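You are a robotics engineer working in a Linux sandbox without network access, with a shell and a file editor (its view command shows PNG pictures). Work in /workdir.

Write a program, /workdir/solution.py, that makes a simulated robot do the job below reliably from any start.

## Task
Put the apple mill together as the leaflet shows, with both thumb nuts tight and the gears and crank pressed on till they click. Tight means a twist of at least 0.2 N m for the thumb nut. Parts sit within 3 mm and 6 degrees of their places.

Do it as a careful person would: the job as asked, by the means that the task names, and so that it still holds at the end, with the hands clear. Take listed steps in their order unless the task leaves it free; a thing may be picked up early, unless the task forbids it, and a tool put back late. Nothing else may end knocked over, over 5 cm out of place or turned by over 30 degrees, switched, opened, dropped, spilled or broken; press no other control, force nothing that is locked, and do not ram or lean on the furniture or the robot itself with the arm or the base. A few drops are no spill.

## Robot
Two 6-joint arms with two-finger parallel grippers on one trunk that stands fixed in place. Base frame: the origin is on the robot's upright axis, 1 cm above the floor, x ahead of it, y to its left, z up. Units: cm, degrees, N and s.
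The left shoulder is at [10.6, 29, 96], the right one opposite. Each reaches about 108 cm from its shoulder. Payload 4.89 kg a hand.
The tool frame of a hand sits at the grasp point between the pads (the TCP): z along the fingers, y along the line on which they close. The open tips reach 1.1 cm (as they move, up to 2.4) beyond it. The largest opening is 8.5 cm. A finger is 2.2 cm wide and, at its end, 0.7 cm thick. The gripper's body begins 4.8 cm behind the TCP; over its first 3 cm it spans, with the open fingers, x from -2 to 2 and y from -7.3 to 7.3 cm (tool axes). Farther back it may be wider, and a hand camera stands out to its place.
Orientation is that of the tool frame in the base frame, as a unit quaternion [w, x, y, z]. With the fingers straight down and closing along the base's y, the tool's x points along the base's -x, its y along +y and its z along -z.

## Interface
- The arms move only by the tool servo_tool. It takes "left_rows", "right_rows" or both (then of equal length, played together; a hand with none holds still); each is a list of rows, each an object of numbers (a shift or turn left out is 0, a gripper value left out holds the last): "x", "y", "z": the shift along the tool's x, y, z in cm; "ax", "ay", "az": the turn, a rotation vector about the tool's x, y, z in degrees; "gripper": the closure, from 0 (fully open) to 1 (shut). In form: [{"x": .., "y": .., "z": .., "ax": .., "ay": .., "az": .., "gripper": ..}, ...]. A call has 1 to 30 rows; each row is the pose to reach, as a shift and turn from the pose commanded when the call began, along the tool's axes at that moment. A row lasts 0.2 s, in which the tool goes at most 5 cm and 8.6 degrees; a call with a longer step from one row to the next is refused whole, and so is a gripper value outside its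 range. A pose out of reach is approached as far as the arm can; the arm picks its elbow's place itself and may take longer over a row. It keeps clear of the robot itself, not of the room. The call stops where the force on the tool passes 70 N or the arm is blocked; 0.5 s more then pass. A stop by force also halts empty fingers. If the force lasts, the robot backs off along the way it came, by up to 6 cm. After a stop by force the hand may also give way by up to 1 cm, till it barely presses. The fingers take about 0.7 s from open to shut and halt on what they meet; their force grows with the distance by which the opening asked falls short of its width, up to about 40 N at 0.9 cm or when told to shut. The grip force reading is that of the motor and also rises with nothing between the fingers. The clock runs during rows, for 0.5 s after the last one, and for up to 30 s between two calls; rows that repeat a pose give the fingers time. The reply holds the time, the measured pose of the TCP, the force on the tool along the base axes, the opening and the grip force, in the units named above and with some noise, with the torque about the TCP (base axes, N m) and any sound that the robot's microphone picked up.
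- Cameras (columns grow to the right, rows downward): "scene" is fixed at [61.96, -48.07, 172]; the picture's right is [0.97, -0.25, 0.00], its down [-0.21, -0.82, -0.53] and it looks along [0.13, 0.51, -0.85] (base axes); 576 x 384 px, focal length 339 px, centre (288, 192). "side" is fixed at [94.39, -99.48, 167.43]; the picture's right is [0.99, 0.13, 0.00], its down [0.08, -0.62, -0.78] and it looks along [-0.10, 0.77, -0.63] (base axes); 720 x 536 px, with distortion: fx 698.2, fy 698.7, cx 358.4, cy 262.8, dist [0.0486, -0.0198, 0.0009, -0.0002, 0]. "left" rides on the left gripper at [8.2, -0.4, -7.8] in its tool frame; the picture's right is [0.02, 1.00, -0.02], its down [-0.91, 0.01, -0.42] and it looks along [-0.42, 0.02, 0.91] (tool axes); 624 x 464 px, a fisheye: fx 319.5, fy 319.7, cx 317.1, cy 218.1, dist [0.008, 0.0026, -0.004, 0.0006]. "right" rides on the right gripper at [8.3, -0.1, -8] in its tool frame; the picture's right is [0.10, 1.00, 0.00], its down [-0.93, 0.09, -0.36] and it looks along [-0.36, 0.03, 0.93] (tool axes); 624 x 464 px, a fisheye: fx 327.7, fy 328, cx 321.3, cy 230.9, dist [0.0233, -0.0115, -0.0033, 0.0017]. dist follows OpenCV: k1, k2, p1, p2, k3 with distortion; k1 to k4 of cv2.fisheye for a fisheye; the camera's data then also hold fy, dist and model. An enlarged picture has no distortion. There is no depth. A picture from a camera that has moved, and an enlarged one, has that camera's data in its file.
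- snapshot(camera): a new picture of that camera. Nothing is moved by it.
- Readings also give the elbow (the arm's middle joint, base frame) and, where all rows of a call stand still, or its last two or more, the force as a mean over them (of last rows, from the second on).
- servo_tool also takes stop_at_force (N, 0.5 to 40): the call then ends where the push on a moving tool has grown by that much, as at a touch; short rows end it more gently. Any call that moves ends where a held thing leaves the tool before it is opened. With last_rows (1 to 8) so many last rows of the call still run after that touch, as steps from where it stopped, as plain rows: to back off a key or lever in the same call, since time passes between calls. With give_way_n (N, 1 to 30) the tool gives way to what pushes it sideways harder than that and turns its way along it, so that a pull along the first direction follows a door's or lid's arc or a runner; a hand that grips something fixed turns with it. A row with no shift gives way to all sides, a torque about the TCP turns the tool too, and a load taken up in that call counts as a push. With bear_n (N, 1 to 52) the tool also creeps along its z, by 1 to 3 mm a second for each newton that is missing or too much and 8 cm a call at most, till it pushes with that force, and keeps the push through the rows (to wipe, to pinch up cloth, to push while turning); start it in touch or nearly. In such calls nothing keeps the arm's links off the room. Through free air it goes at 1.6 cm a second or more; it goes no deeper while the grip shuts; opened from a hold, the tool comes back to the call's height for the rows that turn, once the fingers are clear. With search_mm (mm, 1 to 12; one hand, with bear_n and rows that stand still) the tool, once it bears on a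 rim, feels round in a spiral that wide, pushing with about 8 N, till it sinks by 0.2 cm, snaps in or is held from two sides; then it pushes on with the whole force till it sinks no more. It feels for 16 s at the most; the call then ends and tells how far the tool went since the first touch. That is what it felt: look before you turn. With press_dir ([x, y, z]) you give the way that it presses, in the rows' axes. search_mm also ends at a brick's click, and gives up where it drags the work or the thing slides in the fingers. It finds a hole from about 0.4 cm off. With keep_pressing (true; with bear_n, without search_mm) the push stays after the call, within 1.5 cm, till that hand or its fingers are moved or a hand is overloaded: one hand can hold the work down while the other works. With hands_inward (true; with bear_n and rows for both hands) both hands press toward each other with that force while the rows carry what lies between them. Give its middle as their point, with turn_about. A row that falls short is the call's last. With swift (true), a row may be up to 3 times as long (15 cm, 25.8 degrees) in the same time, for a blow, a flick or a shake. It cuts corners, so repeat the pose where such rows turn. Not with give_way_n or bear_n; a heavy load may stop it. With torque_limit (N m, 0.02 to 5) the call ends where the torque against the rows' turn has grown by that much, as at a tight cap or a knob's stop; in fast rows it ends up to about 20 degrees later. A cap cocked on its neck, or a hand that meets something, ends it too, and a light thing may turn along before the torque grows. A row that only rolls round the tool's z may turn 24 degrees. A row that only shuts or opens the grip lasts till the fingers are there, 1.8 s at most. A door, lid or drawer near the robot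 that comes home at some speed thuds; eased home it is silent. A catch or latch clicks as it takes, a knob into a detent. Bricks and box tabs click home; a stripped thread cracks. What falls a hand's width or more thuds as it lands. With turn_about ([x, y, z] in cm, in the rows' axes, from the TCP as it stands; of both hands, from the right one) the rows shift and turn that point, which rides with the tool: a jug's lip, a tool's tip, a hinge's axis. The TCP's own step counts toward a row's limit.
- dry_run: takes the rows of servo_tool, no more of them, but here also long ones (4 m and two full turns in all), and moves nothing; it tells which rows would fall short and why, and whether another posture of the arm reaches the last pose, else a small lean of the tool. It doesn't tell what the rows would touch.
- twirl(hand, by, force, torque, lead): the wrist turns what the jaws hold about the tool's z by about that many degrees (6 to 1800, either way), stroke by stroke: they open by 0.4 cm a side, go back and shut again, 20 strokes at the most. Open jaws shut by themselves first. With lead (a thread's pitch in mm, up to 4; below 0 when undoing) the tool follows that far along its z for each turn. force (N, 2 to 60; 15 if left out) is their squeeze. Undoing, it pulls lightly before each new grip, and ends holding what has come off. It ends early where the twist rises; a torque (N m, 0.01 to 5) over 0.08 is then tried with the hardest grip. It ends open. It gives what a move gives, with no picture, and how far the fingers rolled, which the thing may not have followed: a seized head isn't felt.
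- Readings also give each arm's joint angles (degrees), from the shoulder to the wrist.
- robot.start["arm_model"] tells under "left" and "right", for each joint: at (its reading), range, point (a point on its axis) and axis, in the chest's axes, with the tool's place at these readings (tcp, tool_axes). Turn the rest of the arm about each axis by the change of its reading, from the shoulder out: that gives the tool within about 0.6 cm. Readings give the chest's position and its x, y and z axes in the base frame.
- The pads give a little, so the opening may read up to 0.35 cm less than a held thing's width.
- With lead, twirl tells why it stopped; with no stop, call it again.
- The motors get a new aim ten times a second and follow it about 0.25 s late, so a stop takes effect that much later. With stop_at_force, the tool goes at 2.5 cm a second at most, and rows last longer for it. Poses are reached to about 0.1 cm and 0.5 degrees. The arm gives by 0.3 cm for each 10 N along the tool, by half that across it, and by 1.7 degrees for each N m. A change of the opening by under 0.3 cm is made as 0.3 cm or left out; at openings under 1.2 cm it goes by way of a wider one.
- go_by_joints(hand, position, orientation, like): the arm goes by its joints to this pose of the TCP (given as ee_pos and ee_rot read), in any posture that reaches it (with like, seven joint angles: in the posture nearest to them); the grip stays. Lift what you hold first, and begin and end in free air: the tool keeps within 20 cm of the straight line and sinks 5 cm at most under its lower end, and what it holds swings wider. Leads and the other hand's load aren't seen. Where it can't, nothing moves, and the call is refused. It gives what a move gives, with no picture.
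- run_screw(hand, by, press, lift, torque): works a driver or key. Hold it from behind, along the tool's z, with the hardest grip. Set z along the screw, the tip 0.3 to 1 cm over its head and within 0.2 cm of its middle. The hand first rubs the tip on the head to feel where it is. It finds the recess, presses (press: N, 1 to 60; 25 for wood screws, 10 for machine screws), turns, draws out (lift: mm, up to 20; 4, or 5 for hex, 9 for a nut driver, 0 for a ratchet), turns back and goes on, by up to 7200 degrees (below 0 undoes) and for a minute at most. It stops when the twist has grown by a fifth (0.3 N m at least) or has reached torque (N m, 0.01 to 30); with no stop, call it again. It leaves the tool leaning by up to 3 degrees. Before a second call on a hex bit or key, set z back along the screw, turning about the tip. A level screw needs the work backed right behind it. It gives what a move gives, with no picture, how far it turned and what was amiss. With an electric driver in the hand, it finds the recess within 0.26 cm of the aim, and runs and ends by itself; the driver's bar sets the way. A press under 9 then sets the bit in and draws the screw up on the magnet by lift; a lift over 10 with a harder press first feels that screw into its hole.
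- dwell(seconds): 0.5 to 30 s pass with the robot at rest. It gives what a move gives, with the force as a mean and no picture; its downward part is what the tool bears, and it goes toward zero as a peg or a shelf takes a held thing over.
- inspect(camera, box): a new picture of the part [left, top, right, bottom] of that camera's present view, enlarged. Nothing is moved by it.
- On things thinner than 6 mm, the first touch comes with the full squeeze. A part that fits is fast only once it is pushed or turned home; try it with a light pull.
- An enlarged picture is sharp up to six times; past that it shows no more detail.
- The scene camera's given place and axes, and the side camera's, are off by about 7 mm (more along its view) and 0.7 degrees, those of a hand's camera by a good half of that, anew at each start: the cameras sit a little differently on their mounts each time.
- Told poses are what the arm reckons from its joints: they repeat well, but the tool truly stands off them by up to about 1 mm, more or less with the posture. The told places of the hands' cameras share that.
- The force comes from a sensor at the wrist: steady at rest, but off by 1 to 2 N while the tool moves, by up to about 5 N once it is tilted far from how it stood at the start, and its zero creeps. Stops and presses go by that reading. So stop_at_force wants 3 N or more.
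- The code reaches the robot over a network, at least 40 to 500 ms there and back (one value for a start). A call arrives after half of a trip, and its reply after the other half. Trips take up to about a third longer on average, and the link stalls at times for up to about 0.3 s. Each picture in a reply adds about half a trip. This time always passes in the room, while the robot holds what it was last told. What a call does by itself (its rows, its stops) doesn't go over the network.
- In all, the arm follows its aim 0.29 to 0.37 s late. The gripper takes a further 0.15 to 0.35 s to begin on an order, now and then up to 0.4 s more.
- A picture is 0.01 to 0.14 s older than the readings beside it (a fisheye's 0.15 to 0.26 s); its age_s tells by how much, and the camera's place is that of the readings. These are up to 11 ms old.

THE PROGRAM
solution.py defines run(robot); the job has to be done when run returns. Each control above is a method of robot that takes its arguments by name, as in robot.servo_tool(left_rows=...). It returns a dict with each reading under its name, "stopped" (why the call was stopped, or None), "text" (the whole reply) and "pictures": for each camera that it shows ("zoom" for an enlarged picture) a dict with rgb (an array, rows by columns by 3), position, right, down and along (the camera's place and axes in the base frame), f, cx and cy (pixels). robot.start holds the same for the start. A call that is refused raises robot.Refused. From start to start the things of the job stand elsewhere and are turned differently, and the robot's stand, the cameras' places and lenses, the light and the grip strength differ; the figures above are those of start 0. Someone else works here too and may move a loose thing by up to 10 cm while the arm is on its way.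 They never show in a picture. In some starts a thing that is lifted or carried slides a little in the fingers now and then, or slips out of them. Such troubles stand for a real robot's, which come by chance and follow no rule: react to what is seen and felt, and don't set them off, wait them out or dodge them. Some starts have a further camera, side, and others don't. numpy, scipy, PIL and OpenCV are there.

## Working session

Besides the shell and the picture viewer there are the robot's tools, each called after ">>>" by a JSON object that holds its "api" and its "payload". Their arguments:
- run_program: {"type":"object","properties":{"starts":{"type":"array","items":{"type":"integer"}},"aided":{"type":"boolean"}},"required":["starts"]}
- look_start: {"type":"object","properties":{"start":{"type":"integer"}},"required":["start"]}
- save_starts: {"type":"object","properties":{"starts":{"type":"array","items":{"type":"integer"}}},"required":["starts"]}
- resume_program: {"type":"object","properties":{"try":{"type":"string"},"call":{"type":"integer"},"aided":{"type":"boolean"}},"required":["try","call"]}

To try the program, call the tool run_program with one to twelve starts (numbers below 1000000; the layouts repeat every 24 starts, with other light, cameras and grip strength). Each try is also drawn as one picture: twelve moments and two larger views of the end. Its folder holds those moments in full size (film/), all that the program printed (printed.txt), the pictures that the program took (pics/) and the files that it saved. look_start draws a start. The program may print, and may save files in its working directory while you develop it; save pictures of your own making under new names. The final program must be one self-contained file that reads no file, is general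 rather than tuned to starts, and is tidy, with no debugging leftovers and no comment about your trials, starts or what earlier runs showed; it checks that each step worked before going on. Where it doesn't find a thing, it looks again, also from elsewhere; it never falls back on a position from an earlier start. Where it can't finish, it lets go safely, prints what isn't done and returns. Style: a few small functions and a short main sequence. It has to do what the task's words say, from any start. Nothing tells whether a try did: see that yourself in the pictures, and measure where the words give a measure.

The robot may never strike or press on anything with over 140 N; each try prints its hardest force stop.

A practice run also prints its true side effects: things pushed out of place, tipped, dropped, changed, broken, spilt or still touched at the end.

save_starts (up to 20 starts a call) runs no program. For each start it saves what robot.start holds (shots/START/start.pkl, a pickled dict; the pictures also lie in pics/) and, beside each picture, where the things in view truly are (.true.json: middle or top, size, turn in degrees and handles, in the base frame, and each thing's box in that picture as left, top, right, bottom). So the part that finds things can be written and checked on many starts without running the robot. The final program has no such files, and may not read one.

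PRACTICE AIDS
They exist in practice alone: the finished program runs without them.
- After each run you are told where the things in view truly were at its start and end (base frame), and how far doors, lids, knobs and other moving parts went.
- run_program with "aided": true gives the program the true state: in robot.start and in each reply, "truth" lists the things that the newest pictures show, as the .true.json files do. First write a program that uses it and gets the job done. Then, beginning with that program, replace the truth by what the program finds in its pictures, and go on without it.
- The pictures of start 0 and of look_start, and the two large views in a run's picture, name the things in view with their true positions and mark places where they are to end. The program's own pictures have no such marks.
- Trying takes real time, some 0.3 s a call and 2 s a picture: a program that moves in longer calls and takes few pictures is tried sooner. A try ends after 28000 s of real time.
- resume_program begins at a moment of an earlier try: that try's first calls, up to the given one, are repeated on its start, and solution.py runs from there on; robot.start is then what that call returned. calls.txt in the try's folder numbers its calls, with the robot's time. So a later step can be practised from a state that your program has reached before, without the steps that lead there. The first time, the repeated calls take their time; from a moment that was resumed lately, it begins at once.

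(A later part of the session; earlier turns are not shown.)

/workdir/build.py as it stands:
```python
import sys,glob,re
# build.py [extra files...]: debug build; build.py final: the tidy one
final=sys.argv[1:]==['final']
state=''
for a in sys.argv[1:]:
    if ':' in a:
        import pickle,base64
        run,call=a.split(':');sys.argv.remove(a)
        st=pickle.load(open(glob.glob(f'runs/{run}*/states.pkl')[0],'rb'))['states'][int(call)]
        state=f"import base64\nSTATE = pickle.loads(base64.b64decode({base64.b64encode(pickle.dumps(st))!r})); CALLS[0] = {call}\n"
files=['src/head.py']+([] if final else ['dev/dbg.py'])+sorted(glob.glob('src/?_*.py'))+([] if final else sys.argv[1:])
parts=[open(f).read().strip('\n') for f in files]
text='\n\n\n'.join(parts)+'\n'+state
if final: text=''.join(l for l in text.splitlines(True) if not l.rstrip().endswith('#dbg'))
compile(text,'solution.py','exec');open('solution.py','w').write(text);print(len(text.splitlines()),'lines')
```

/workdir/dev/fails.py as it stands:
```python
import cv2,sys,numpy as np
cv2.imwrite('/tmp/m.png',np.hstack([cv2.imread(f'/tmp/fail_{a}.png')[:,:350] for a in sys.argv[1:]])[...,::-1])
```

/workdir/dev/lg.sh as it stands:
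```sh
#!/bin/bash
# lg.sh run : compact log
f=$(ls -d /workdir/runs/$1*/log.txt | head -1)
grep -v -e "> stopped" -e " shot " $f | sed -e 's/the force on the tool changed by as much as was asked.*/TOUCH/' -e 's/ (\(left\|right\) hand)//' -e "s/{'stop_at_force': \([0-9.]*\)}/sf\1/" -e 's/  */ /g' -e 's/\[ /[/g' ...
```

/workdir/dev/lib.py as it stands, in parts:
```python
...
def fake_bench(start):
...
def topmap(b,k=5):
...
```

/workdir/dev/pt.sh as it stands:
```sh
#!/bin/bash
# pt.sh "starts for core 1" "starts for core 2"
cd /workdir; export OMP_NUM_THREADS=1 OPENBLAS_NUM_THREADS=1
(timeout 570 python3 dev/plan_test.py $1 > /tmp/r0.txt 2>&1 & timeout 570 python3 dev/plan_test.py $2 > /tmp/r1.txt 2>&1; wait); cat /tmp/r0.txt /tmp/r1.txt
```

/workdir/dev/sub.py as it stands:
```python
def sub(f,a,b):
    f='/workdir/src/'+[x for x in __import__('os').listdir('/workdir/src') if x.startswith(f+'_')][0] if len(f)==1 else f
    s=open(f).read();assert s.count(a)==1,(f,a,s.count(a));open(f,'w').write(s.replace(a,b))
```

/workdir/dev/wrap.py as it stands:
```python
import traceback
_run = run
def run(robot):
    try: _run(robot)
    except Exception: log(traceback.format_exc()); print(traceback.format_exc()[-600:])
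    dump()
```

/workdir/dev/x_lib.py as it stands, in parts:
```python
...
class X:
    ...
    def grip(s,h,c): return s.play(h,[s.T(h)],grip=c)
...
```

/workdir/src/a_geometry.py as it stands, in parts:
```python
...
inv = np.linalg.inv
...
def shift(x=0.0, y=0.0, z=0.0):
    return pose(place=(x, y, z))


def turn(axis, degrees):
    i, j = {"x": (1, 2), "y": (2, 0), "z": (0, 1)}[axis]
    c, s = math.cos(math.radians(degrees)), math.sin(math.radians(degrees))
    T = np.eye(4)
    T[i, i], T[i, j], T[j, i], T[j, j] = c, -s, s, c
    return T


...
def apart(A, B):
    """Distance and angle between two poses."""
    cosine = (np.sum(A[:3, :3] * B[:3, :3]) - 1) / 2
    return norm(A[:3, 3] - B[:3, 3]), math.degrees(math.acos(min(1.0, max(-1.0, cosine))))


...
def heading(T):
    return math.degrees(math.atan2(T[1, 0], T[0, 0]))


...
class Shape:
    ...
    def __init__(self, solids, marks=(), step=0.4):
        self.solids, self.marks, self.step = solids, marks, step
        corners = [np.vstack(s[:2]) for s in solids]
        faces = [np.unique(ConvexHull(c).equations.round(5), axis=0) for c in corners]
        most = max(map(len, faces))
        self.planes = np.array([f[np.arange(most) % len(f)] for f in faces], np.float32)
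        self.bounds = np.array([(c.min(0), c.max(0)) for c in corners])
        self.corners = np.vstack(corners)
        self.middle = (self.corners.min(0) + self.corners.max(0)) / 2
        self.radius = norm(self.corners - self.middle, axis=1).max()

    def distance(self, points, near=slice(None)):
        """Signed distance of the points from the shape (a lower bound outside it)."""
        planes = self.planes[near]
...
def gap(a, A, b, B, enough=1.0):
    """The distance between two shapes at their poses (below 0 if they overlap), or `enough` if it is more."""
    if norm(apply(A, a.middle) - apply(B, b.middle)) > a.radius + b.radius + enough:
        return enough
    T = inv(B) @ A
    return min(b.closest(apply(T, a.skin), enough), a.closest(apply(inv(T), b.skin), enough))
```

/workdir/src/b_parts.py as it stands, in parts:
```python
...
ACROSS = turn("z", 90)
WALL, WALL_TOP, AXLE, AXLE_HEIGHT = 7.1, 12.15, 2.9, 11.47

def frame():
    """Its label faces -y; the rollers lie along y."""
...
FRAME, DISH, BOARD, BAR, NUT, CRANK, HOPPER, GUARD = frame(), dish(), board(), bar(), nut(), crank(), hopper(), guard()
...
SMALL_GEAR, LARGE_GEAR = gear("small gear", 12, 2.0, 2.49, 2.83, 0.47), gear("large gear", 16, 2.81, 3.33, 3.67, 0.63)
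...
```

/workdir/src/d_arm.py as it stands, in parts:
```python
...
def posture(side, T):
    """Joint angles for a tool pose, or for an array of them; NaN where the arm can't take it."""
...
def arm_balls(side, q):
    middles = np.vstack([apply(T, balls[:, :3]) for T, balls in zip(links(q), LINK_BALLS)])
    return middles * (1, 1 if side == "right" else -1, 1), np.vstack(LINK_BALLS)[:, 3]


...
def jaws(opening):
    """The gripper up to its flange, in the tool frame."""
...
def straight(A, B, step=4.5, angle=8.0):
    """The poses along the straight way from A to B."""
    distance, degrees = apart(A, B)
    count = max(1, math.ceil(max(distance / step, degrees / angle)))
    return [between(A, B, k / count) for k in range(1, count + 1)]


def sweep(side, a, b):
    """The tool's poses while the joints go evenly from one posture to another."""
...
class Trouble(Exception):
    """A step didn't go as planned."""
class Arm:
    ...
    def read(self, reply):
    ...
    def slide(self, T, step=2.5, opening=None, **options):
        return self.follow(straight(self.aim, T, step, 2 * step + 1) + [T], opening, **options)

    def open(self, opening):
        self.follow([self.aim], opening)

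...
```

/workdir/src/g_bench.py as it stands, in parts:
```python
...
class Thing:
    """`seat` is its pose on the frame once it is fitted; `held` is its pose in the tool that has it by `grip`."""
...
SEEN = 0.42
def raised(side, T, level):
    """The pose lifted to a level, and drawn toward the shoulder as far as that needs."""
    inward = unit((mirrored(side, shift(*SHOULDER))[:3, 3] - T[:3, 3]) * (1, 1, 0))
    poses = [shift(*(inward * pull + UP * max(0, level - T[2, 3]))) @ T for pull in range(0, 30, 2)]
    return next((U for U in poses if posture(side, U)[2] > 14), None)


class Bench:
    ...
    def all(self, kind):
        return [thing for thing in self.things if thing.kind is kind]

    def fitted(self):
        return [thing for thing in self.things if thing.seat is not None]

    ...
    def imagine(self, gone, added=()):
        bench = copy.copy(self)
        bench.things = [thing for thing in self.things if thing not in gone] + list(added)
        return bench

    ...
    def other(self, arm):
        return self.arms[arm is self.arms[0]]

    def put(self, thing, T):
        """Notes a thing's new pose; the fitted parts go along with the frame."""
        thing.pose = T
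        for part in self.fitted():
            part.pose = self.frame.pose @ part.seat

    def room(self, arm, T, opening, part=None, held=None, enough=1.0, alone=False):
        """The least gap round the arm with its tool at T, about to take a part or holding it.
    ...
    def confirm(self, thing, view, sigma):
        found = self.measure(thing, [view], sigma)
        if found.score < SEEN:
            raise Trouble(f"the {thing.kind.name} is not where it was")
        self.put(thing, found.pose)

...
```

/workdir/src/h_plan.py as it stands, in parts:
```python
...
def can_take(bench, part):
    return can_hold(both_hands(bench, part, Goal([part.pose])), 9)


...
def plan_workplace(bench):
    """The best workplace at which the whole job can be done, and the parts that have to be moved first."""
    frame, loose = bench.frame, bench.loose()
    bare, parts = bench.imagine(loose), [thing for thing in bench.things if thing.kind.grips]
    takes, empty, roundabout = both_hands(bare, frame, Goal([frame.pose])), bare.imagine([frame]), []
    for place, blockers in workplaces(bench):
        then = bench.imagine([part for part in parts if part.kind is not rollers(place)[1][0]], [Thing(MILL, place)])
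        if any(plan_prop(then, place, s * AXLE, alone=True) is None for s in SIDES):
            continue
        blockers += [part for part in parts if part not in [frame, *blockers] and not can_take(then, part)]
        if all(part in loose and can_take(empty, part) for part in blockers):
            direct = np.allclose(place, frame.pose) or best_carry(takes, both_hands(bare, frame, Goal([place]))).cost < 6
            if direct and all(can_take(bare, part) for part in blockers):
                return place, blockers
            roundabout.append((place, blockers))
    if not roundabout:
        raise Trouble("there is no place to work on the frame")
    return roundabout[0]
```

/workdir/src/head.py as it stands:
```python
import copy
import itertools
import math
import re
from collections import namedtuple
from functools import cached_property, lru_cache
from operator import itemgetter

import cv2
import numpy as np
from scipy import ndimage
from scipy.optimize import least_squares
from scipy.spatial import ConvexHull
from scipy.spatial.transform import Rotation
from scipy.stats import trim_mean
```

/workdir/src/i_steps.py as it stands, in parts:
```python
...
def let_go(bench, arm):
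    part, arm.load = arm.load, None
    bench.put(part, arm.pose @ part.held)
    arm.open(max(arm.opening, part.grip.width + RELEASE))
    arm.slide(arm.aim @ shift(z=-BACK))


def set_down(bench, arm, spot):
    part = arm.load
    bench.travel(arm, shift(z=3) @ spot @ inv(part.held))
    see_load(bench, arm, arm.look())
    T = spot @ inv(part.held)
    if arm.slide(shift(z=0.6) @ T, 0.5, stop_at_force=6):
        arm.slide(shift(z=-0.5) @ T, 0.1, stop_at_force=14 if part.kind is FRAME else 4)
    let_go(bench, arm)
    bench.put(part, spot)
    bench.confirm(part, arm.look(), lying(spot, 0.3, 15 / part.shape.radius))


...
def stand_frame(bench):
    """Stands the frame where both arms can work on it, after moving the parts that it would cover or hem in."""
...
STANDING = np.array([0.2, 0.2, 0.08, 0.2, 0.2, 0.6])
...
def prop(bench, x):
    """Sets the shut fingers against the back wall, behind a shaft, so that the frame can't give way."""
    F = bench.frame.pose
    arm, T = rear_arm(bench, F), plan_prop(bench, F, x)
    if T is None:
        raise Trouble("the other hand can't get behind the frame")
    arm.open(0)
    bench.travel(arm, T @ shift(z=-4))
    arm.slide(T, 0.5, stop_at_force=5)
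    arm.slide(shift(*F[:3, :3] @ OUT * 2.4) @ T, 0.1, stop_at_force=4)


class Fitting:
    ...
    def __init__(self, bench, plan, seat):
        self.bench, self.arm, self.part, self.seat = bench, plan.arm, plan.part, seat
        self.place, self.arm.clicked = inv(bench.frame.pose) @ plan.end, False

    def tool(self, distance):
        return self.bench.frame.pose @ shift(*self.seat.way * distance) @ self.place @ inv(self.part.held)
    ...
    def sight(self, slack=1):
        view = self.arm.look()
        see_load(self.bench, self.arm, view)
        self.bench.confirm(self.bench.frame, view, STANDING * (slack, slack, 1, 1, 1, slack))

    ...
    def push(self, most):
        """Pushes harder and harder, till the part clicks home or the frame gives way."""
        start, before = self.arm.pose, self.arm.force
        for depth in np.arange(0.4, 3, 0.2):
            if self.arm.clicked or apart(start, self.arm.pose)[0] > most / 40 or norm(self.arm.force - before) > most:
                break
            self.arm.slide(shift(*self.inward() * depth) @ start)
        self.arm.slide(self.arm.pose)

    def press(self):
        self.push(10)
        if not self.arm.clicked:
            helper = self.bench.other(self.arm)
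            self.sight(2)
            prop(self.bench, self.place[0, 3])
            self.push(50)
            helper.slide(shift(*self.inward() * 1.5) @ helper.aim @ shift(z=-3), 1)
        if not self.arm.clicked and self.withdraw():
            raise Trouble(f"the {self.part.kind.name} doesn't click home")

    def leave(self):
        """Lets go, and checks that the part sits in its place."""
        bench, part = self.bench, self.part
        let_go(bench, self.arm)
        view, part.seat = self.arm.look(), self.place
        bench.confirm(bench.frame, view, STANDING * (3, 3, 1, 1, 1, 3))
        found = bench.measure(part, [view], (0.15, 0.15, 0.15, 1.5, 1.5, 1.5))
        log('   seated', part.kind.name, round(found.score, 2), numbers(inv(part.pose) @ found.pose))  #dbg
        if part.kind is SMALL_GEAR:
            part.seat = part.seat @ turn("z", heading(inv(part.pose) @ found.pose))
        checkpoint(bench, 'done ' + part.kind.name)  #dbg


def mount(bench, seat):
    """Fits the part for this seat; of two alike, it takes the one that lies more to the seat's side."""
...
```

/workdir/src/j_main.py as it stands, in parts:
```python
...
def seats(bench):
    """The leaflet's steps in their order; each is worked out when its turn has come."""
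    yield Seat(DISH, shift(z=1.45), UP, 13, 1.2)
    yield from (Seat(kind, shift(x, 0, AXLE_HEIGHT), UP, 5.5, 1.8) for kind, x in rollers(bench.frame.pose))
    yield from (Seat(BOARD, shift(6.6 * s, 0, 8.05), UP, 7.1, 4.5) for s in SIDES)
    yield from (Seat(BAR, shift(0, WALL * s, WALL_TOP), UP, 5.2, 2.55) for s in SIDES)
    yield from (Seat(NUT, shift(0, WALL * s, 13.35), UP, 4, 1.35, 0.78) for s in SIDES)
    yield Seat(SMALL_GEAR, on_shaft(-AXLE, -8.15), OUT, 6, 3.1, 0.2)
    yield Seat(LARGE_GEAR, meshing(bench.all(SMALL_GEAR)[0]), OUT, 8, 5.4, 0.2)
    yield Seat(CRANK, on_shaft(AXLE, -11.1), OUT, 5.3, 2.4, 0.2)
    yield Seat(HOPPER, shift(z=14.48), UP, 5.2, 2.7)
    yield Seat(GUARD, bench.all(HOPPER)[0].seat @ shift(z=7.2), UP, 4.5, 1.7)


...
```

```bash
cd /workdir && cat > /tmp/t1.py <<'EOF'
import sys;sys.argv=['x']
exec(open('/workdir/dev/plan_test.py').read())
_r=Bench.route
def route(self,arm,goal,opening):
    try: return _r(self,arm,goal,opening)
    except Trouble:
        load,start=arm.load,arm.aim
        print('start',start[:3,3],start[:3,2],posture(arm.side,start),'goal',goal[:3,3],goal[:3,2],posture(arm.side,goal),load and load.kind.name)
        for level in (self.table+14,self.table+30,self.table+42):
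            a, b = raised(arm.side, start, level), raised(arm.side, goal, level)
            if a is None or b is None: print(level,a is None,b is None);continue
            across = sweep(arm.side, posture(arm.side, a), posture(arm.side, b))
            for P in (straight(start,a,2),across,straight(b,goal,2)): print(level,[round(float(self.room(arm, T, opening, load, load and load.held, 2.6)),1) for T in P])
        raise
Bench.route=route
b=fake_bench(1)
stand_frame(b)
try:
    for seat in seats(b): mount(b,seat)
except Trouble: cv2.imwrite('/tmp/m.png',topmap(b,4))
EOF
python3 /tmp/t1.py
```

```text
start [80.13 39.93 79.89] [-0.37  0.33 -0.87] [ -2.21  59.23  50.25  86.9  110.39 136.24] goal [75.91 10.43 79.87] [-0.47 -0.73 -0.5 ] [ 0.39 63.84 50.24 71.39 42.86 38.48] crank
87.9 [2.6, 2.6, 2.6, 2.6, 2.6]
87.9 [2.6, 2.6, 2.6, 2.6, 2.6, 2.6, 2.6, 2.6, 2.6, 2.6, 2.6, 2.6, 2.6, 2.6, 2.6, 2.6, 2.6]
87.9 [2.6, 2.6, 2.3, 0.7, -1.0]
103.9 [2.6, 2.6, 2.6, 2.6, 2.6, 2.6, 2.6, 2.6, 2.6, 2.6, 2.6, 2.6, 2.6]
103.9 [2.6, 2.6, 2.6, 2.6, 2.6, 2.6, 2.6, 2.6, 2.6, 2.6, 2.6, 2.6, 2.6, 2.6, 2.6, 2.6, 2.6]
103.9 [2.6, 2.6, 2.6, 2.6, 2.6, 2.6, 2.6, 2.6, 2.6, 2.6, 2.6, 0.9, -1.0]
115.9 [2.6, 2.6, 2.6, 2.6, 2.6, 2.6, 2.6, 2.6, 2.6, 2.6, 2.6, 2.6, 2.6, 2.6, 2.6, 2.6, 2.6, 2.6, 2.6]
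115.9 [2.6, 2.6, 2.6, 2.6, 2.6, 2.6, 2.6, 2.6, 2.6, 2.6, 2.6, 2.6, 2.6, 2.6, 2.6, 2.6, 2.6]
115.9 [2.6, 2.6, 2.6, 2.6, 2.6, 2.6, 2.6, 2.6, 2.6, 2.6, 2.6, 2.6, 2.6, 2.6, 2.6, 2.6, 2.6, 1.0, -1.0]
```

```bash
cd /workdir && python3 - <<'EOF'
s=open('/tmp/t1.py').read()
s=s.replace("        for level in (self.table+14,self.table+30,self.table+42):","        print([(t.kind.name,gap(load.shape,goal@load.held,t.shape,t.pose,3),gap(load.shape,shift(z=-3)@goal@load.held,t.shape,t.pose,3)) for t in self.things if gap(load.shape,goal@load.held,t.shape,t.pose,3)<3],goal@load.held,self.table)\n        for level in ():")
open('/tmp/t1.py','w').write(s)
EOF
python3 /tmp/t1.py
```

```text
start [80.13 39.93 79.89] [-0.37  0.33 -0.87] [ -2.21  59.23  50.25  86.9  110.39 136.24] goal [75.91 10.43 79.87] [-0.47 -0.73 -0.5 ] [ 0.39 63.84 50.24 71.39 42.86 38.48] crank
[] [[ 0.54 -0.84 -0.   75.  ]
 [ 0.84  0.54 -0.    9.  ]
 [-0.    0.    1.   76.9 ]
 [ 0.    0.    0.    1.  ]] 73.9
```

View /tmp/m.png

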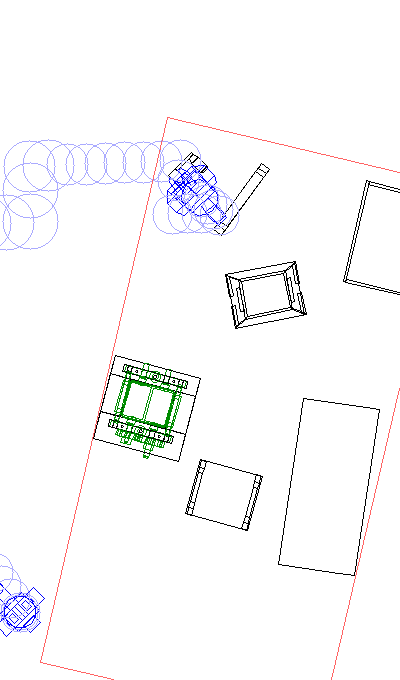

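```bash
cd /workdir && python3 - <<'EOF'
s=open('/tmp/t1.py').read()
s=s.replace("        for level in ():","""        balls,radii=arm_balls(arm.side,posture(arm.side,goal))
        for dz in (0,-1,-2,-3):
            G=shift(z=dz)@goal
            print(dz,[self.room(arm,G,opening,load,None,e,True) for e in (1,2.6)],[(t.kind.name,gap(arm.housing,G,t.shape,t.pose,3),gap(jaws(2.6),G,t.shape,t.pose,3)) for t in self.all(HOPPER)])
        print(opening,arm.opening,load.held@load.grip.pose,LAST.end,LAST.start)
        for level in ():""").replace("b=fake_bench(1)","""_t2=take
def take(b,p):
    global LAST;LAST=p;_t2(b,p)
b=fake_bench(1)""")
open('/tmp/t1.py','w').write(s)
EOF
python3 /tmp/t1.py
```

```text
start [80.13 39.93 79.89] [-0.37  0.33 -0.87] [ -2.21  59.23  50.25  86.9  110.39 136.24] goal [75.91 10.43 79.87] [-0.47 -0.73 -0.5 ] [ 0.39 63.84 50.24 71.39 42.86 38.48] crank
[] [[ 0.54 -0.84 -0.   75.  ]
 [ 0.84  0.54 -0.    9.  ]
 [-0.    0.    1.   76.9 ]
 [ 0.    0.    0.    1.  ]] 73.9
0 [1, -1.0] [('hopper', 3, 3)]
-1 [1, -1.0] [('hopper', 3, 3)]
-2 [1, -1.0] [('hopper', 3, 3)]
-3 [1, np.float32(-0.06320572)] [('hopper', 3, 3)]
2.6 2.6 [[ 1.  0. -0. -0.]
 [ 0.  1.  0.  0.]
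 [ 0.  0.  1.  0.]
 [ 0.  0.  0.  1.]] [[ 0.54 -0.84  0.   75.  ]
 [ 0.84  0.54  0.    9.  ]
 [ 0.    0.    1.   73.9 ]
 [ 0.    0.    0.    1.  ]] [[ 0.02 -0.71  0.71 78.  ]
 [ 0.02 -0.7  -0.71 42.  ]
 [ 1.    0.03  0.   75.2 ]
 [ 0.    0.    0.    1.  ]]
```

```bash
cd /workdir && cat > /tmp/e.py <<'EOF'
exec(open('dev/sub.py').read())
sub('a','''        faces = [np.unique(ConvexHull(c).equations.round(5), axis=0) for c in corners]
        most = max(map(len, faces))
        self.planes = np.array([f[np.arange(most) % len(f)] for f in faces], np.float32)
        self.bounds = np.array([(c.min(0), c.max(0)) for c in corners])
''','''        self.bounds = np.array([(c.min(0), c.max(0)) for c in corners])
        boxes = [np.c_[np.vstack([-np.eye(3), np.eye(3)]), np.r_[low, -high]] for low, high in self.bounds]
        faces = [np.unique(np.vstack([ConvexHull(c).equations] + ([] if s.cone else [b])).round(5), axis=0)
                 for s, c, b in zip(solids, corners, boxes)]
        most = max(map(len, faces))
        self.planes = np.array([f[np.arange(most) % len(f)] for f in faces], np.float32)
''')
EOF
python3 /tmp/e.py; dev/pt.sh "1 0 118 119 120 121 122 123 124 125 126 127 128" "129 130 131 132 133 134 135 136 137 138 139 140 141 142 143" | cut -c1-60,170-; grep -h seated runs/01[6-9]*/log.txt
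```

```text
1 [ 94. -18.] -14 -> [ 72. -16.] -15 craL0 fraR3 geaR6 fraR3
0 [83. 11.] -84 -> [72.  8.] -165 geaL0 fraL0 disL0 rolL0 ro 22 s
118 [77.  4.] 12 -> [74.  4.] -150 fraL0 disL0 rolR0 rolR3 b
119 [ 75. -11.] 106 -> [ 70. -12.] 180 nutL0 fraR0 disL0 rol6 s
120 [75. 16.] -72 -> [76. 16.] -150 fraL0 disL0 rolL0 rolL3 
121 [87. -6.] -1 -> [70. -6.] -15 geaL0 nutR0 fraR0 disL0 ro
122 [84.  9.] -165 -> [70. 10.] 0 geaL0 fraL1 disL9> disL1 r
123 [ 75. -12.] -4 -> [ 75. -12.] -4 disL0 rolR0 rolR4 boaL1
124 [ 73. -27.] 70 -> [76. 24.] -15 boaL0 boaR0 fraL0 disL0  way to move the finger guard 102 s
125 [80.  6.] -96 -> [70.  4.] -150 nutL0 fraL0 disL0 rolL1 
126 [98. 15.] -156 -> [78. 16.] -165 disL0 fraL0 disL0 rolR3 ok 19 s
127 [91. 11.] -78 -> [78. 20.] 0 disL0 geaR0 fraL0 disL0 rol
128 [88. -2.] 102 -> [ 70. -14.] 0 geaL0 fraR0 disL0 rolL0 r
129 [ 79. -12.] 91 -> [ 74. -14.] 180 fraR0 disL0 rolL1 rolL17 s
130 [84. 17.] -74 -> [72. 16.] 180 craL0 nutL0 fraL0 disL0 r
131 [76.  1.] 109 -> [70.  6.] 0 nutL0 fraL0 disL0 rolL0 rol
132 [ 91. -17.] -89 -> [ 78. -16.] 180 fraR0 disR1 rolL1 rol
133 [80.  9.] 83 -> [70.  4.] -150 geaL0 fraL0 disL0 rolR0 r
134 [79. -3.] -154 -> [68. -6.] 180 fraL0 disL0 rolR0 rolR3 
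135 [ 80. -12.] -17 -> [ 74. -16.] -165 fraR0 disL3 rolR0 ro
136 [77. 17.] 16 -> [76. 20.] 0 fraL0 disL0 rolL2 rolL3 boaL
137 [78.  3.] 176 -> [68.  6.] -165 geaL0 fraL0 disL0 rolL1 k 23 s
138 [92. -9.] -89 -> [ 70. -10.] 180 disL0 craL0 nutR0 nutR0 16 s
139 [86. 13.] 28 -> [72. 14.] -165 geaL0 fraL0 disL0 rolR1 r
140 [ 90. -16.] -116 -> [ 78. -20.] -165 geaR0 nutL0 fraR0 d s
141 [81.  9.] -86 -> [70. 10.] -150 geaL0 fraL0 disL0 rolL0 
142 [95.  2.] -85 -> [82. 28.] 0 disL0 boaR4 boaL0 fraL1 dis
143 [83. -2.] 99 -> [74. 10.] 0 disR0 fraL0 disR0 rolL0 rolL
  127    seated pulp dish 0.6 [ 0.09  0.01 -0.02  0.38 -0.37 -0.22]
  159    seated short roller 0.52 [-0.02  0.02 -0.04  0.42 -0.    0.54]
  190    seated long roller 0.68 [-0.02  0.    0.02  0.42 -0.07  0.11]
  225    seated scraper board 0.67 [-0.08  0.02 -0.02 -0.05  0.73 -0.05]
  259    seated scraper board 0.67 [ 0.11 -0.02 -0.02  0.12 -0.74  0.09]
  295    seated bearing bar 0.82 [ 0.02 -0.04  0.06  0.04  0.27 -0.06]
  333    seated bearing bar 0.8 [-0.03 -0.01  0.04  0.07 -0.08 -0.03]
   56    seated small gear 0.46 [-0.01 -0.03  0.06 -0.2   0.61  0.62]
  117    seated large gear 0.47 [-0.01  0.06 -0.    0.22  0.57  0.58]
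  284    seated crank 0.74 [-0.06  0.02  0.19 -0.64 -0.03  0.1 ]
  329    seated hopper 0.78 [ 0.08  0.06 -0.25 -0.18 -0.07  0.03]
  377    seated finger guard 0.88 [ 0.07  0.11  0.02 -0.4  -0.06 -0.05]
```

```bash
cd /workdir && grep -h FAIL /tmp/r0.txt /tmp/r1.txt; grep -h "^1 \|^142" /tmp/r?.txt; python3 dev/fails.py 124
```

```text
124 [ 73. -27.] 70 -> [76. 24.] -15 boaL0 boaR0 fraL0 disL0 rolR7 rolR9 boaL1 boaR4 barR3 barR9> barL2 nutR8> nutL1 nutR8> nutL1 geaR5 geaR6 craR6 hopR1 FAIL there is no way to move the finger guard 102 s
1 [ 94. -18.] -14 -> [ 72. -16.] -15 craL0 fraR3 geaR6 fraR3 disL0 rolR0 rolR3 boaL1 boaR4 barR2 barR2 nutR1 nutR1 geaR5 geaR6 craL18> craR6 hopL1 guaL0 ok 34 s
142 [95.  2.] -85 -> [82. 28.] 0 disL0 boaR4 boaL0 fraL1 disL0 rolR4 rolR4 boaR4 boaL2 barR6 barL5 nutR8> nutL1 nutR8> nutL1 geaR5 geaR6 craR8 hopL2 guaL2 ok 10 s
```

View /tmp/m.png

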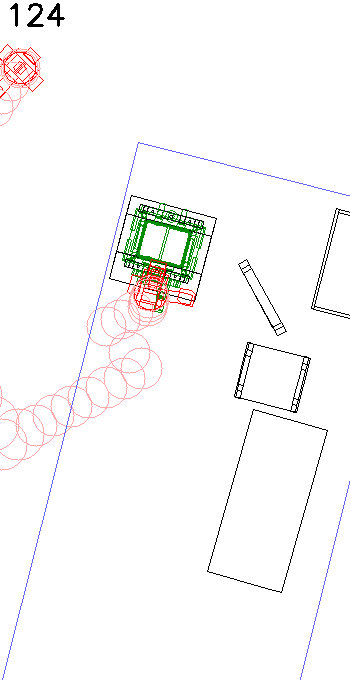

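```bash
cd /workdir && cat > /tmp/e.py <<'EOF'
exec(open('dev/sub.py').read())
sub('b','WALL, WALL_TOP, AXLE, AXLE_HEIGHT = 7.1, 12.15, 2.9, 11.47','WALL, WALL_TOP, AXLE, AXLE_HEIGHT, HOPPER_HEIGHT = 7.1, 12.15, 2.9, 11.47, 14.48')
sub('h','''        blockers += [part for part in parts if part not in [frame, *blockers] and not can_take(then, part)]
''','''        last = then.imagine([], [Thing(HOPPER, place @ shift(z=HOPPER_HEIGHT))])
        blockers += [part for part in parts
                     if part not in [frame, *blockers] and not can_take(last if part.kind is GUARD else then, part)]
''')
sub('j','shift(z=14.48)','shift(z=HOPPER_HEIGHT)')
sub('i','''    if arm.slide(shift(z=0.6) @ T, 0.5, stop_at_force=6):
        arm.slide(shift(z=-0.5) @ T, 0.1, stop_at_force=14 if part.kind is FRAME else 4)
    let_go(bench, arm)
''','''    if arm.slide(shift(z=0.6) @ T, 0.5, stop_at_force=6):
        arm.slide(shift(z=-0.8) @ T, 0.1, stop_at_force=14 if part.kind is FRAME else 4)
    let_go(bench, arm)
''')
sub('i','''        for depth in np.arange(0.4, 3, 0.2):
            if self.arm.clicked or apart(start, self.arm.pose)[0] > most / 40 or''','''        for depth in np.arange(0.4, 4, 0.2):
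            if self.arm.clicked or apart(start, self.arm.pose)[0] > most / 32 or''')
sub('i','self.push(50)','self.push(56)')
sub('i','''        if part.kind is SMALL_GEAR:
            part.seat = part.seat @ turn("z", heading(inv(part.pose) @ found.pose))
''','''        if part.kind is SMALL_GEAR:
            part.seat = part.seat @ turn("z", heading(inv(part.pose) @ found.pose))
        elif not self.seat.stop and (found.score < SEEN or np.greater(apart(part.pose, found.pose), (0.4, 5)).any()):
            part.seat, part.pose = None, found.pose
            raise Trouble(f"the {part.kind.name} doesn't sit in its place")
''')
sub('i','''    F = bench.frame.pose
    loose = [part for part in bench.all(seat.kind) if part.seat is None]
''','''    if any(part.kind is seat.kind and apart(part.seat, seat.pose)[0] < 2 for part in bench.fitted()):
        return
    F = bench.frame.pose
    loose = [part for part in bench.all(seat.kind) if part.seat is None]
''')
EOF
python3 /tmp/e.py; dev/lg.sh 019 170 | sed -n '/plan hopper/,$p'; python3 build.py dev/wrap.py
```

```text
 285 plan hopper left .6 direct [73. 24.05 87.86] tool z [-.03 -.28 -.96] [.05 -.27 -.96]
 290 #245 r 29 at [44.91 -58.01 112.] err [.09 -.01 . .23 -.11 0] F [-.2 1. .] w .0 
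 293 #246 l 16 at [76.67 74.46 90.02] err [-.01 .05 .04 .15 .13 -.06] F [.7 . .4] w 2.15 
 295 fit hopper .83 527 [.06 .06 -.05 -.08 .04 -.04]
 296 #248 l 3 at [76.62 73.38 86.12] err [0 0 .05 .07 .08 -.08] F [.9 . 1.1] w 2.15 
 299 #249 l 11 sf6 at [76.51 72.03 81.33] err [-.05 .03 .03 .07 .08 -.08] F [.7 .4 .9] w 2.15 
 300 #250 l 1 at [76.5 72.03 81.34] err [-.03 .03 .02 .07 .1 .03] F [.4 .6 1.] w .55 
 302 #251 l 7 sf16 at [76.49 71.99 84.33] err [-.02 -.01 .04 -.06 -.03 -.07] F [.6 .6 -1.8] w .55 
 307 #252 l 18 at [71.92 30.37 101.06] err [-.02 .02 -.03 .08 .23 .14] F [.8 .5 -1.1] w .55 
 309 fit hopper .77 393 [.06 -.02 -.06 -.18 -.02 .06]
 309 fit hopper .78 391 [.06 -.03 -.06 -.22 -.04 .07]
 309 fit frame .66 207 [-.06 -.18 -.02 .06 .01 .28]
 312 #254 l 7 sf6 at [71.79 30.55 98.54] err [.09 .02 -.03 .31 -.17 .01] F [.8 .2 -1.] w .55 
 313 fit hopper .75 393 [.06 -.02 -.06 -.18 -.02 .07]
 313 fit hopper .76 391 [.07 -.03 -.07 -.23 -.05 .09]
 313 fit frame .68 229 [-.03 0 -.02 -.01 -.01 .]
 313 hover off [-.09 -.02 .06 -.26 -.08 .05]
 315 #256 l 2 sf6 at [71.92 30.61 98.5] err [-.01 .05 -.02 .08 -.09 .01] F [1. .1 -.8] w .55 
 316 fit hopper .75 393 [.06 -.02 -.06 -.17 -.01 .07]
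 316 fit hopper .75 391 [.06 -.03 -.07 -.24 -.04 .09]
 316 fit frame .68 204 [.03 .01 . -.04 .01 -.04]
 316 hover off [. .09 -.01 -.11 -.07 .09]
 316 checkpoint 257 hover hopper
 322 #258 l 15 sf6 at [71.96 30.58 95.83] err [-.08 .01 -.14 .25 -.19 -.02] F [.3 .1 .4] w .55 
 322 distance -.14
 324 fit hopper .76 392 [.06 . -.05 -.07 -.02 .05]
 324 fit hopper .76 390 [.06 0 -.05 -.1 -.04 .07]
 324 fit frame .75 214 [-.03 .01 .06 .05 .01 .04]
 324 distance -.23
 327 #260 l 1 at [71.97 30.59 95.83] err [-.05 .02 -.04 .2 -.19 -.02] F [.8 .4 .4] w 1.4 
 328 #261 l 5 at [71.46 33.04 104.44] err [.04 .02 -.01 .2 -.19 -.02] F [1. .2 .3] w 1.4 
 329 fit frame .78 198 [.03 -.01 0 -.12 -.01 -.05]
 329 fit hopper .78 534 [.08 .06 -.25 -.18 -.07 .03]
 329 seated hopper .78 [.08 .06 -.25 -.18 -.07 .03]
 329 checkpoint 262 done hopper
 329 plan finger guard left .0 direct [73.05 24.2 95.08] tool z [0 . -1.] [0 . -1.]
 333 #263 l 20 at [57.76 75.35 84.91] err [-.03 .03 .01 -.05 .19 -.01] F [1. .2 .] w 4.02 
 335 fit finger guard .93 115 [.06 -.08 .01 . .02 .03]
 336 #265 l 3 at [57.86 75.41 80.89] err [.04 0 .05 -.05 .17 .02] F [.6 .3 .4] w 4.02 
 338 #266 l 11 sf6 at [57.85 75.44 75.92] err [.01 -.01 .02 -.05 .17 .02] F [.8 .5 .1] w 4.02 
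 339 #267 l 1 at [57.85 75.44 75.93] err [.01 -.01 .01 -.05 .17 .02] F [.6 -.1 .6] w 2.42 
 341 #268 l 7 sf16 at [57.86 75.47 78.89] err [-.01 -.03 .05 -.05 .17 .02] F [.3 .1 -1.4] w 2.42 
 348 #269 l 25 at [73. 24.15 102.27] err [.06 -.03 .05 .07 .15 .17] F [.6 .1 -.5] w 2.42 
 350 fit finger guard .81 77 [.06 .02 -.04 -.1 -.07 .07]
 350 fit finger guard .83 72 [.07 .02 -.04 -.11 -.14 .09]
 351 fit frame .78 55 [-.01 0 . . .01 .03]
 353 #271 l 7 sf6 at [73. 24.16 99.48] err [.06 -.03 .05 .07 .16 .2] F [.5 .2 -.8] w 2.42 
 354 fit finger guard .86 77 [.06 .02 -.04 -.11 -.05 .07]
 354 fit finger guard .82 70 [-.18 .02 -.05 -.12 -.04 .08]
 354 fit frame .86 42 [.02 -.01 0 . .01 .01]
 354 hover off [-.07 -.04 -.04 -.02 .2 -.16]
 354 checkpoint 272 hover finger guard
 358 #273 l 11 sf6 at [73. 24.16 98.92] err [.04 -.03 -1.4 .1 -.17 .21] F [.3 . .7] w 2.42 stopped in row 6: TOUCH
 358 distance 1.1
 371 #274 l 3 {'bear_n': 8, 'search_mm': 3, 'press_dir': [.00012730501359627526, .0018152422956943884, .9999983443430498]} at [73.06 24.33 97.63] err F [.1 .5 1.3] w 2.42
 371 > the left tool went since the first touch: [.04, .16, -1.29]
 372 fit finger guard .87 77 [.05 .02 -.04 -.11 -.07 .05]
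 372 fit finger guard .9 70 [.06 .02 -.05 -.11 -.06 .05]
 372 fit frame .88 39 [-.04 .01 0 . . -.03]
 372 distance -.2
 375 #276 l 1 at [73.06 24.33 97.63] err [. . . -.01 .11 .] F [.6 .5 .5] w 3.16 
 376 #277 l 5 at [73.11 24.33 106.61] err [-.03 -.01 .02 -.01 .11 0] F [.5 .5 -.4] w 3.16 
 377 fit frame .82 79 [.05 . 0 . 0 -.01]
 377 fit finger guard .88 116 [.07 .11 .02 -.4 -.06 -.05]
 377 seated finger guard .88 [.07 .11 .02 -.4 -.06 -.05]
 377 checkpoint 278 done finger guard
 380 #279 l 18 at [45. 57.94 112.06] err [. -.06 -.06 .11 .23 -.11] F [1. .1 -.3] w 3.16 
1733 lines
```

```bash
cd /workdir && cat > /tmp/e.py <<'EOF'
exec(open('dev/sub.py').read())
sub('g','''        """Notes a thing's new pose; the fitted parts go along with the frame."""
        thing.pose = T
''','''        """Notes a thing's new pose; the frame and the fitted parts go along with each other."""
        thing.pose = T
        if thing.seat is not None:
            self.frame.pose = T @ inv(thing.seat)
''')
sub('i','''        self.place, self.arm.clicked = inv(bench.frame.pose) @ plan.end, False
''','''        self.place, self.arm.clicked = inv(bench.frame.pose) @ plan.end, False
        self.landmark = bench.all(HOPPER)[0] if seat.kind is GUARD else bench.frame
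''')
sub('i','self.bench.confirm(self.bench.frame, view, STANDING * (slack','self.bench.confirm(self.landmark, view, STANDING * (slack')
sub('i','bench.confirm(bench.frame, view, STANDING * (3, 3','bench.confirm(self.landmark, view, STANDING * (3, 3')
EOF
python3 /tmp/e.py; python3 build.py dev/wrap.py
```

```text
1736 lines
```

>>> {"api": "run_program", "payload": {"starts": [10], "aided": true}}

```text
start 10: the program ran to its end; ended at 1470 s after 456 calls; force stops 0; side effects: none; picture: runs/022_start10/film.png
truly, at the start (base frame, cm): mill frame middle [83.5, -8.4, 82.0], turned -92.0 degrees; pulp dish middle [77.2, 11.5, 77.2], turned 23.0 degrees; long roller middle [87.5, -34.4, 78.9], turned -100.0 degrees; short roller middle [90.2, -25.7, 78.9], turned -100.0 degrees; scraper board middle [70.9, 18.7, 79.3], turned -82.0 degrees; bearing bar middle [64.2, -41.8, 75.5], turned -97.0 degrees; scraper board middle [74.2, 26.9, 79.3], turned -84.0 degrees; bearing bar middle [96.7, -53.5, 75.5], turned -76.0 degrees; hopper middle [102.9, 18.9, 79.2], turned 60.0 degrees; finger guard middle [94.6, 41.2, 76.0], turned 36.0 degrees; large gear middle [67.4, -13.9, 76.3], turned -98.0 degrees; small gear middle [71.1, -34.8, 76.3], turned -93.0 degrees; crank middle [80.4, -51.3, 76.1], turned 162.0 degrees; thumb nut middle [64.6, -28.2, 75.9], turned 122.0 degrees; thumb nut middle [63.5, -2.1, 75.9], turned -32.0 degrees; roller rest middle [89.9, -30.3, 77.0], turned -100.0 degrees
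truly, at the end (base frame, cm): mill frame middle [72.1, -10.6, 82.0], turned 179.0 degrees; pulp dish middle [72.0, -11.7, 78.6], turned 179.0 degrees; long roller middle [69.2, -10.1, 86.4], turned 179.0 degrees; short roller middle [74.9, -11.3, 86.4], turned 179.0 degrees; scraper board middle [78.7, -12.0, 87.3], turned 178.0 degrees; bearing bar middle [72.3, -4.7, 87.7], turned 179.0 degrees; scraper board middle [65.5, -11.6, 87.3], turned 179.0 degrees; bearing bar middle [72.0, -18.9, 87.7], turned 179.0 degrees; hopper middle [72.1, -11.8, 93.7], turned -2.0 degrees; finger guard middle [72.1, -11.8, 97.7], turned -2.0 degrees; large gear middle [69.4, -2.2, 86.4], turned -1.0 degrees; small gear middle [75.1, -2.3, 86.4], turned -1.0 degrees; crank middle [69.4, 2.2, 83.4], turned 179.0 degrees; thumb nut middle [71.9, -18.9, 89.3], turned 131.0 degrees; thumb nut middle [72.2, -4.7, 89.3], turned -40.0 degrees
Mishap: the fingers missed the large gear.
done
```

View /workdir/runs/022_start10/film.png

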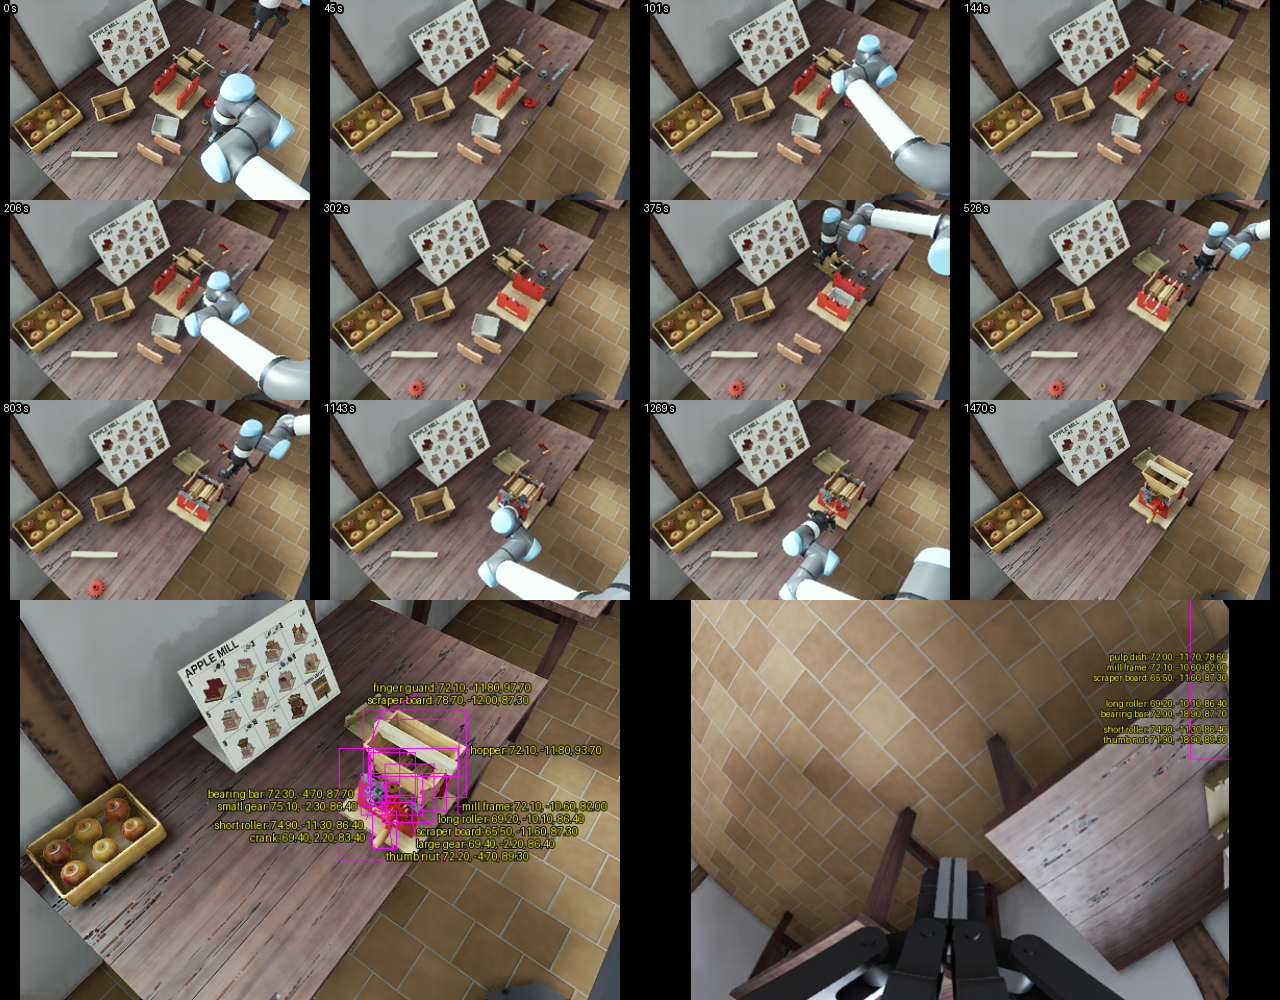

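```bash
cd /workdir && cat > dev/br.sh <<'EOF'
#!/bin/bash
# br.sh run : brief log, a line a part
/workdir/dev/lg.sh $1 300 | python3 -c "
import sys,re
out=[]
for l in sys.stdin:
    l=l.strip();t=l.split(' ',1)[-1]
    if t.startswith('plan'): out.append('\n'+l.split(' [')[0].replace('plan ',''))
    elif t.startswith('distance'): out.append('d'+t[9:])
    elif t.startswith('seated'): out.append('seat'+re.sub('^[a-z ]*',' ',t))
    elif 'since the first touch' in t: out.append('FEEL'+t.split(':')[-1])
    elif 'heard' in t: out.append(t[1:].strip().upper())
    elif t.startswith(('TROUBLE','SLID','Traceback','workplace')): out.append(t[:90])
    elif t.startswith('checkpoint') and 'hover' not in t: out.append('@'+t.split()[1])
    elif 'twirl' in t: out.append('twirl')
print(' '.join(out))"
EOF
chmod +x dev/br.sh; dev/br.sh 022; dev/lg.sh 022 170 | grep -B9 -A6 TROUBLE
```

```text
@34 workplace [72. -10. 74.9] 180 8.0 79.8 ['large gear', 'thumb nut'] 
81 large gear left .0 direct TROUBLE the fingers missed the large gear @72 workplace [72. -10. 74.9] 180 8.0 79.8 ['thumb nut', 'large gear'] 
166 thumb nut left .0 direct 
194 large gear left .0 direct 
224 frame right .0 direct 
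257 pulp dish left .1 direct d.72 FEEL [-.42, .11, -.01] SLID d.17 seat .5 [.09 -.07 -.01 -.18 -.37 .08] @130 
303 short roller right .0 direct d.06 d.05 seat .53 [-.01 .03 -.02 .48 -.02 -.21] @147 
337 long roller right 3.3 direct d-.02 d-.0 seat .68 [-.05 -.09 -.01 .79 .02 -.01] @162 
367 scraper board right 1.2 direct SLID d-.07 d-.04 seat .67 [.06 -.03 .01 .49 -.63 -.11] @177 
401 scraper board left 1.2 direct d-.1 d-.1 seat .66 [.03 . .02 .21 -.26 -.06] @193 
440 bearing bar right 2.4 direct d.01 d.03 seat .75 [.03 -.03 .05 .08 -.01 .18] @210 
480 bearing bar right 3.2 direct d-.0 d.03 seat .78 [-.01 0 .01 -.03 -.17 .] @225 
518 thumb nut left .6 direct d.69 d.72 d.63 twirl twirl twirl seat .76 [-.02 -.04 -.04 -.48 -.22 .01] @249 
809 thumb nut right .6 direct d.7 d.68 d.63 twirl twirl twirl seat .69 [.03 -.07 -.02 .48 .6 .01] @274 
1116 small gear left 6.8 direct d.05 d.07 HEARD: SNAP seat .47 [.03 .03 .07 -.45 .53 -.4] @309 
1249 large gear left 5.9 direct d2.04 FEEL [-.01, -.09, -.18] d-.03 HEARD: SNAP seat .47 [-.06 -.03 -.01 -.44 -.91 -1.96] @348 
1462 crank right 19.7 stopover 
1511 crank left 8.1 direct d.18 d.24 HEARD: SNAP seat .68 [0 -.04 .11 -.21 .4 1.57] @410 
1674 hopper left .6 direct SLID d.68 FEEL [-.12, .33, -.66] d.42 FEEL [.03, .23, -.08] d.01 seat .76 [-.02 .12 .02 -.47 -.22 -.71] @438 
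1795 finger guard left .2 direct d1.08 FEEL [.11, -.09, -.01] d-.01 seat .89 [.02 .02 .07 .05 .3 -.19] @454
 79 found apple crate .51 [122.84 42.51 74.83] 86
 79 checkpoint 34 survey
 80 workplace [72. -10. 74.9] 180 8.0 79.8 ['large gear', 'thumb nut']
 81 plan large gear left .0 direct [75. 45. 74.9] tool z [0 0 -1.] [0 0 -1.]
 94 #35 l 15 at [67.47 -13.87 87.91] err [-.03 .03 .01 .01 -.12 .13] F [-.7 .5 -.2] w 4.01 
 96 fit large gear .64 379 [.05 .06 -.01 0 -.01 -.06]
 97 #37 l 3 at [67.54 -13.82 83.87] err [-.06 0 .04 .01 -.11 .07] F [.2 .3 -.1] w 4.01 
 99 #38 l 11 sf6 at [67.55 -13.84 78.86] err [-.06 -.02 .05 .01 -.11 .07] F [.3 1.1 -.5] w 4.01 
 100 #39 l 1 at [67.55 -13.85 78.86] err [-.04 -.03 .04 .01 -.11 .07] F [1. 1.3 -.3] w .0 
 100 TROUBLE the fingers missed the large gear
 101 #40 l 1 at [67.55 -13.85 78.86] err [-.04 -.03 .04 .01 -.11 .07] F [.5 1.2 -.3] w .8 
 103 #41 l 11 sf10 at [67.51 -13.82 83.91] err [-.01 .01 -.01 .01 -.11 .07] F [.2 .3 -1.2] w .8 
 107 #42 l 30 at [48.76 64.89 112.91] err [.03 -.01 .06 -.04 .11 -.03] F [-.3 .9 -.5] w .8 
 108 #43 l 7 at [39.97 67.96 113.03] err [.05 -.01 -.03 -.06 -.15 -.03] F [.3 . -.8] w .8 
 110 #44 r 15 at [73. -33.98 110.01] err [.02 -.01 . -.01 .09 .06] F [2.1 -.2 .6] w 8.51 
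 114 #46 r 12 at [70.93 -76.05 109.94] err [-.06 -.07 .05 -.12 .19 .31] F [1.3 .1 .4] w 8.51 
```

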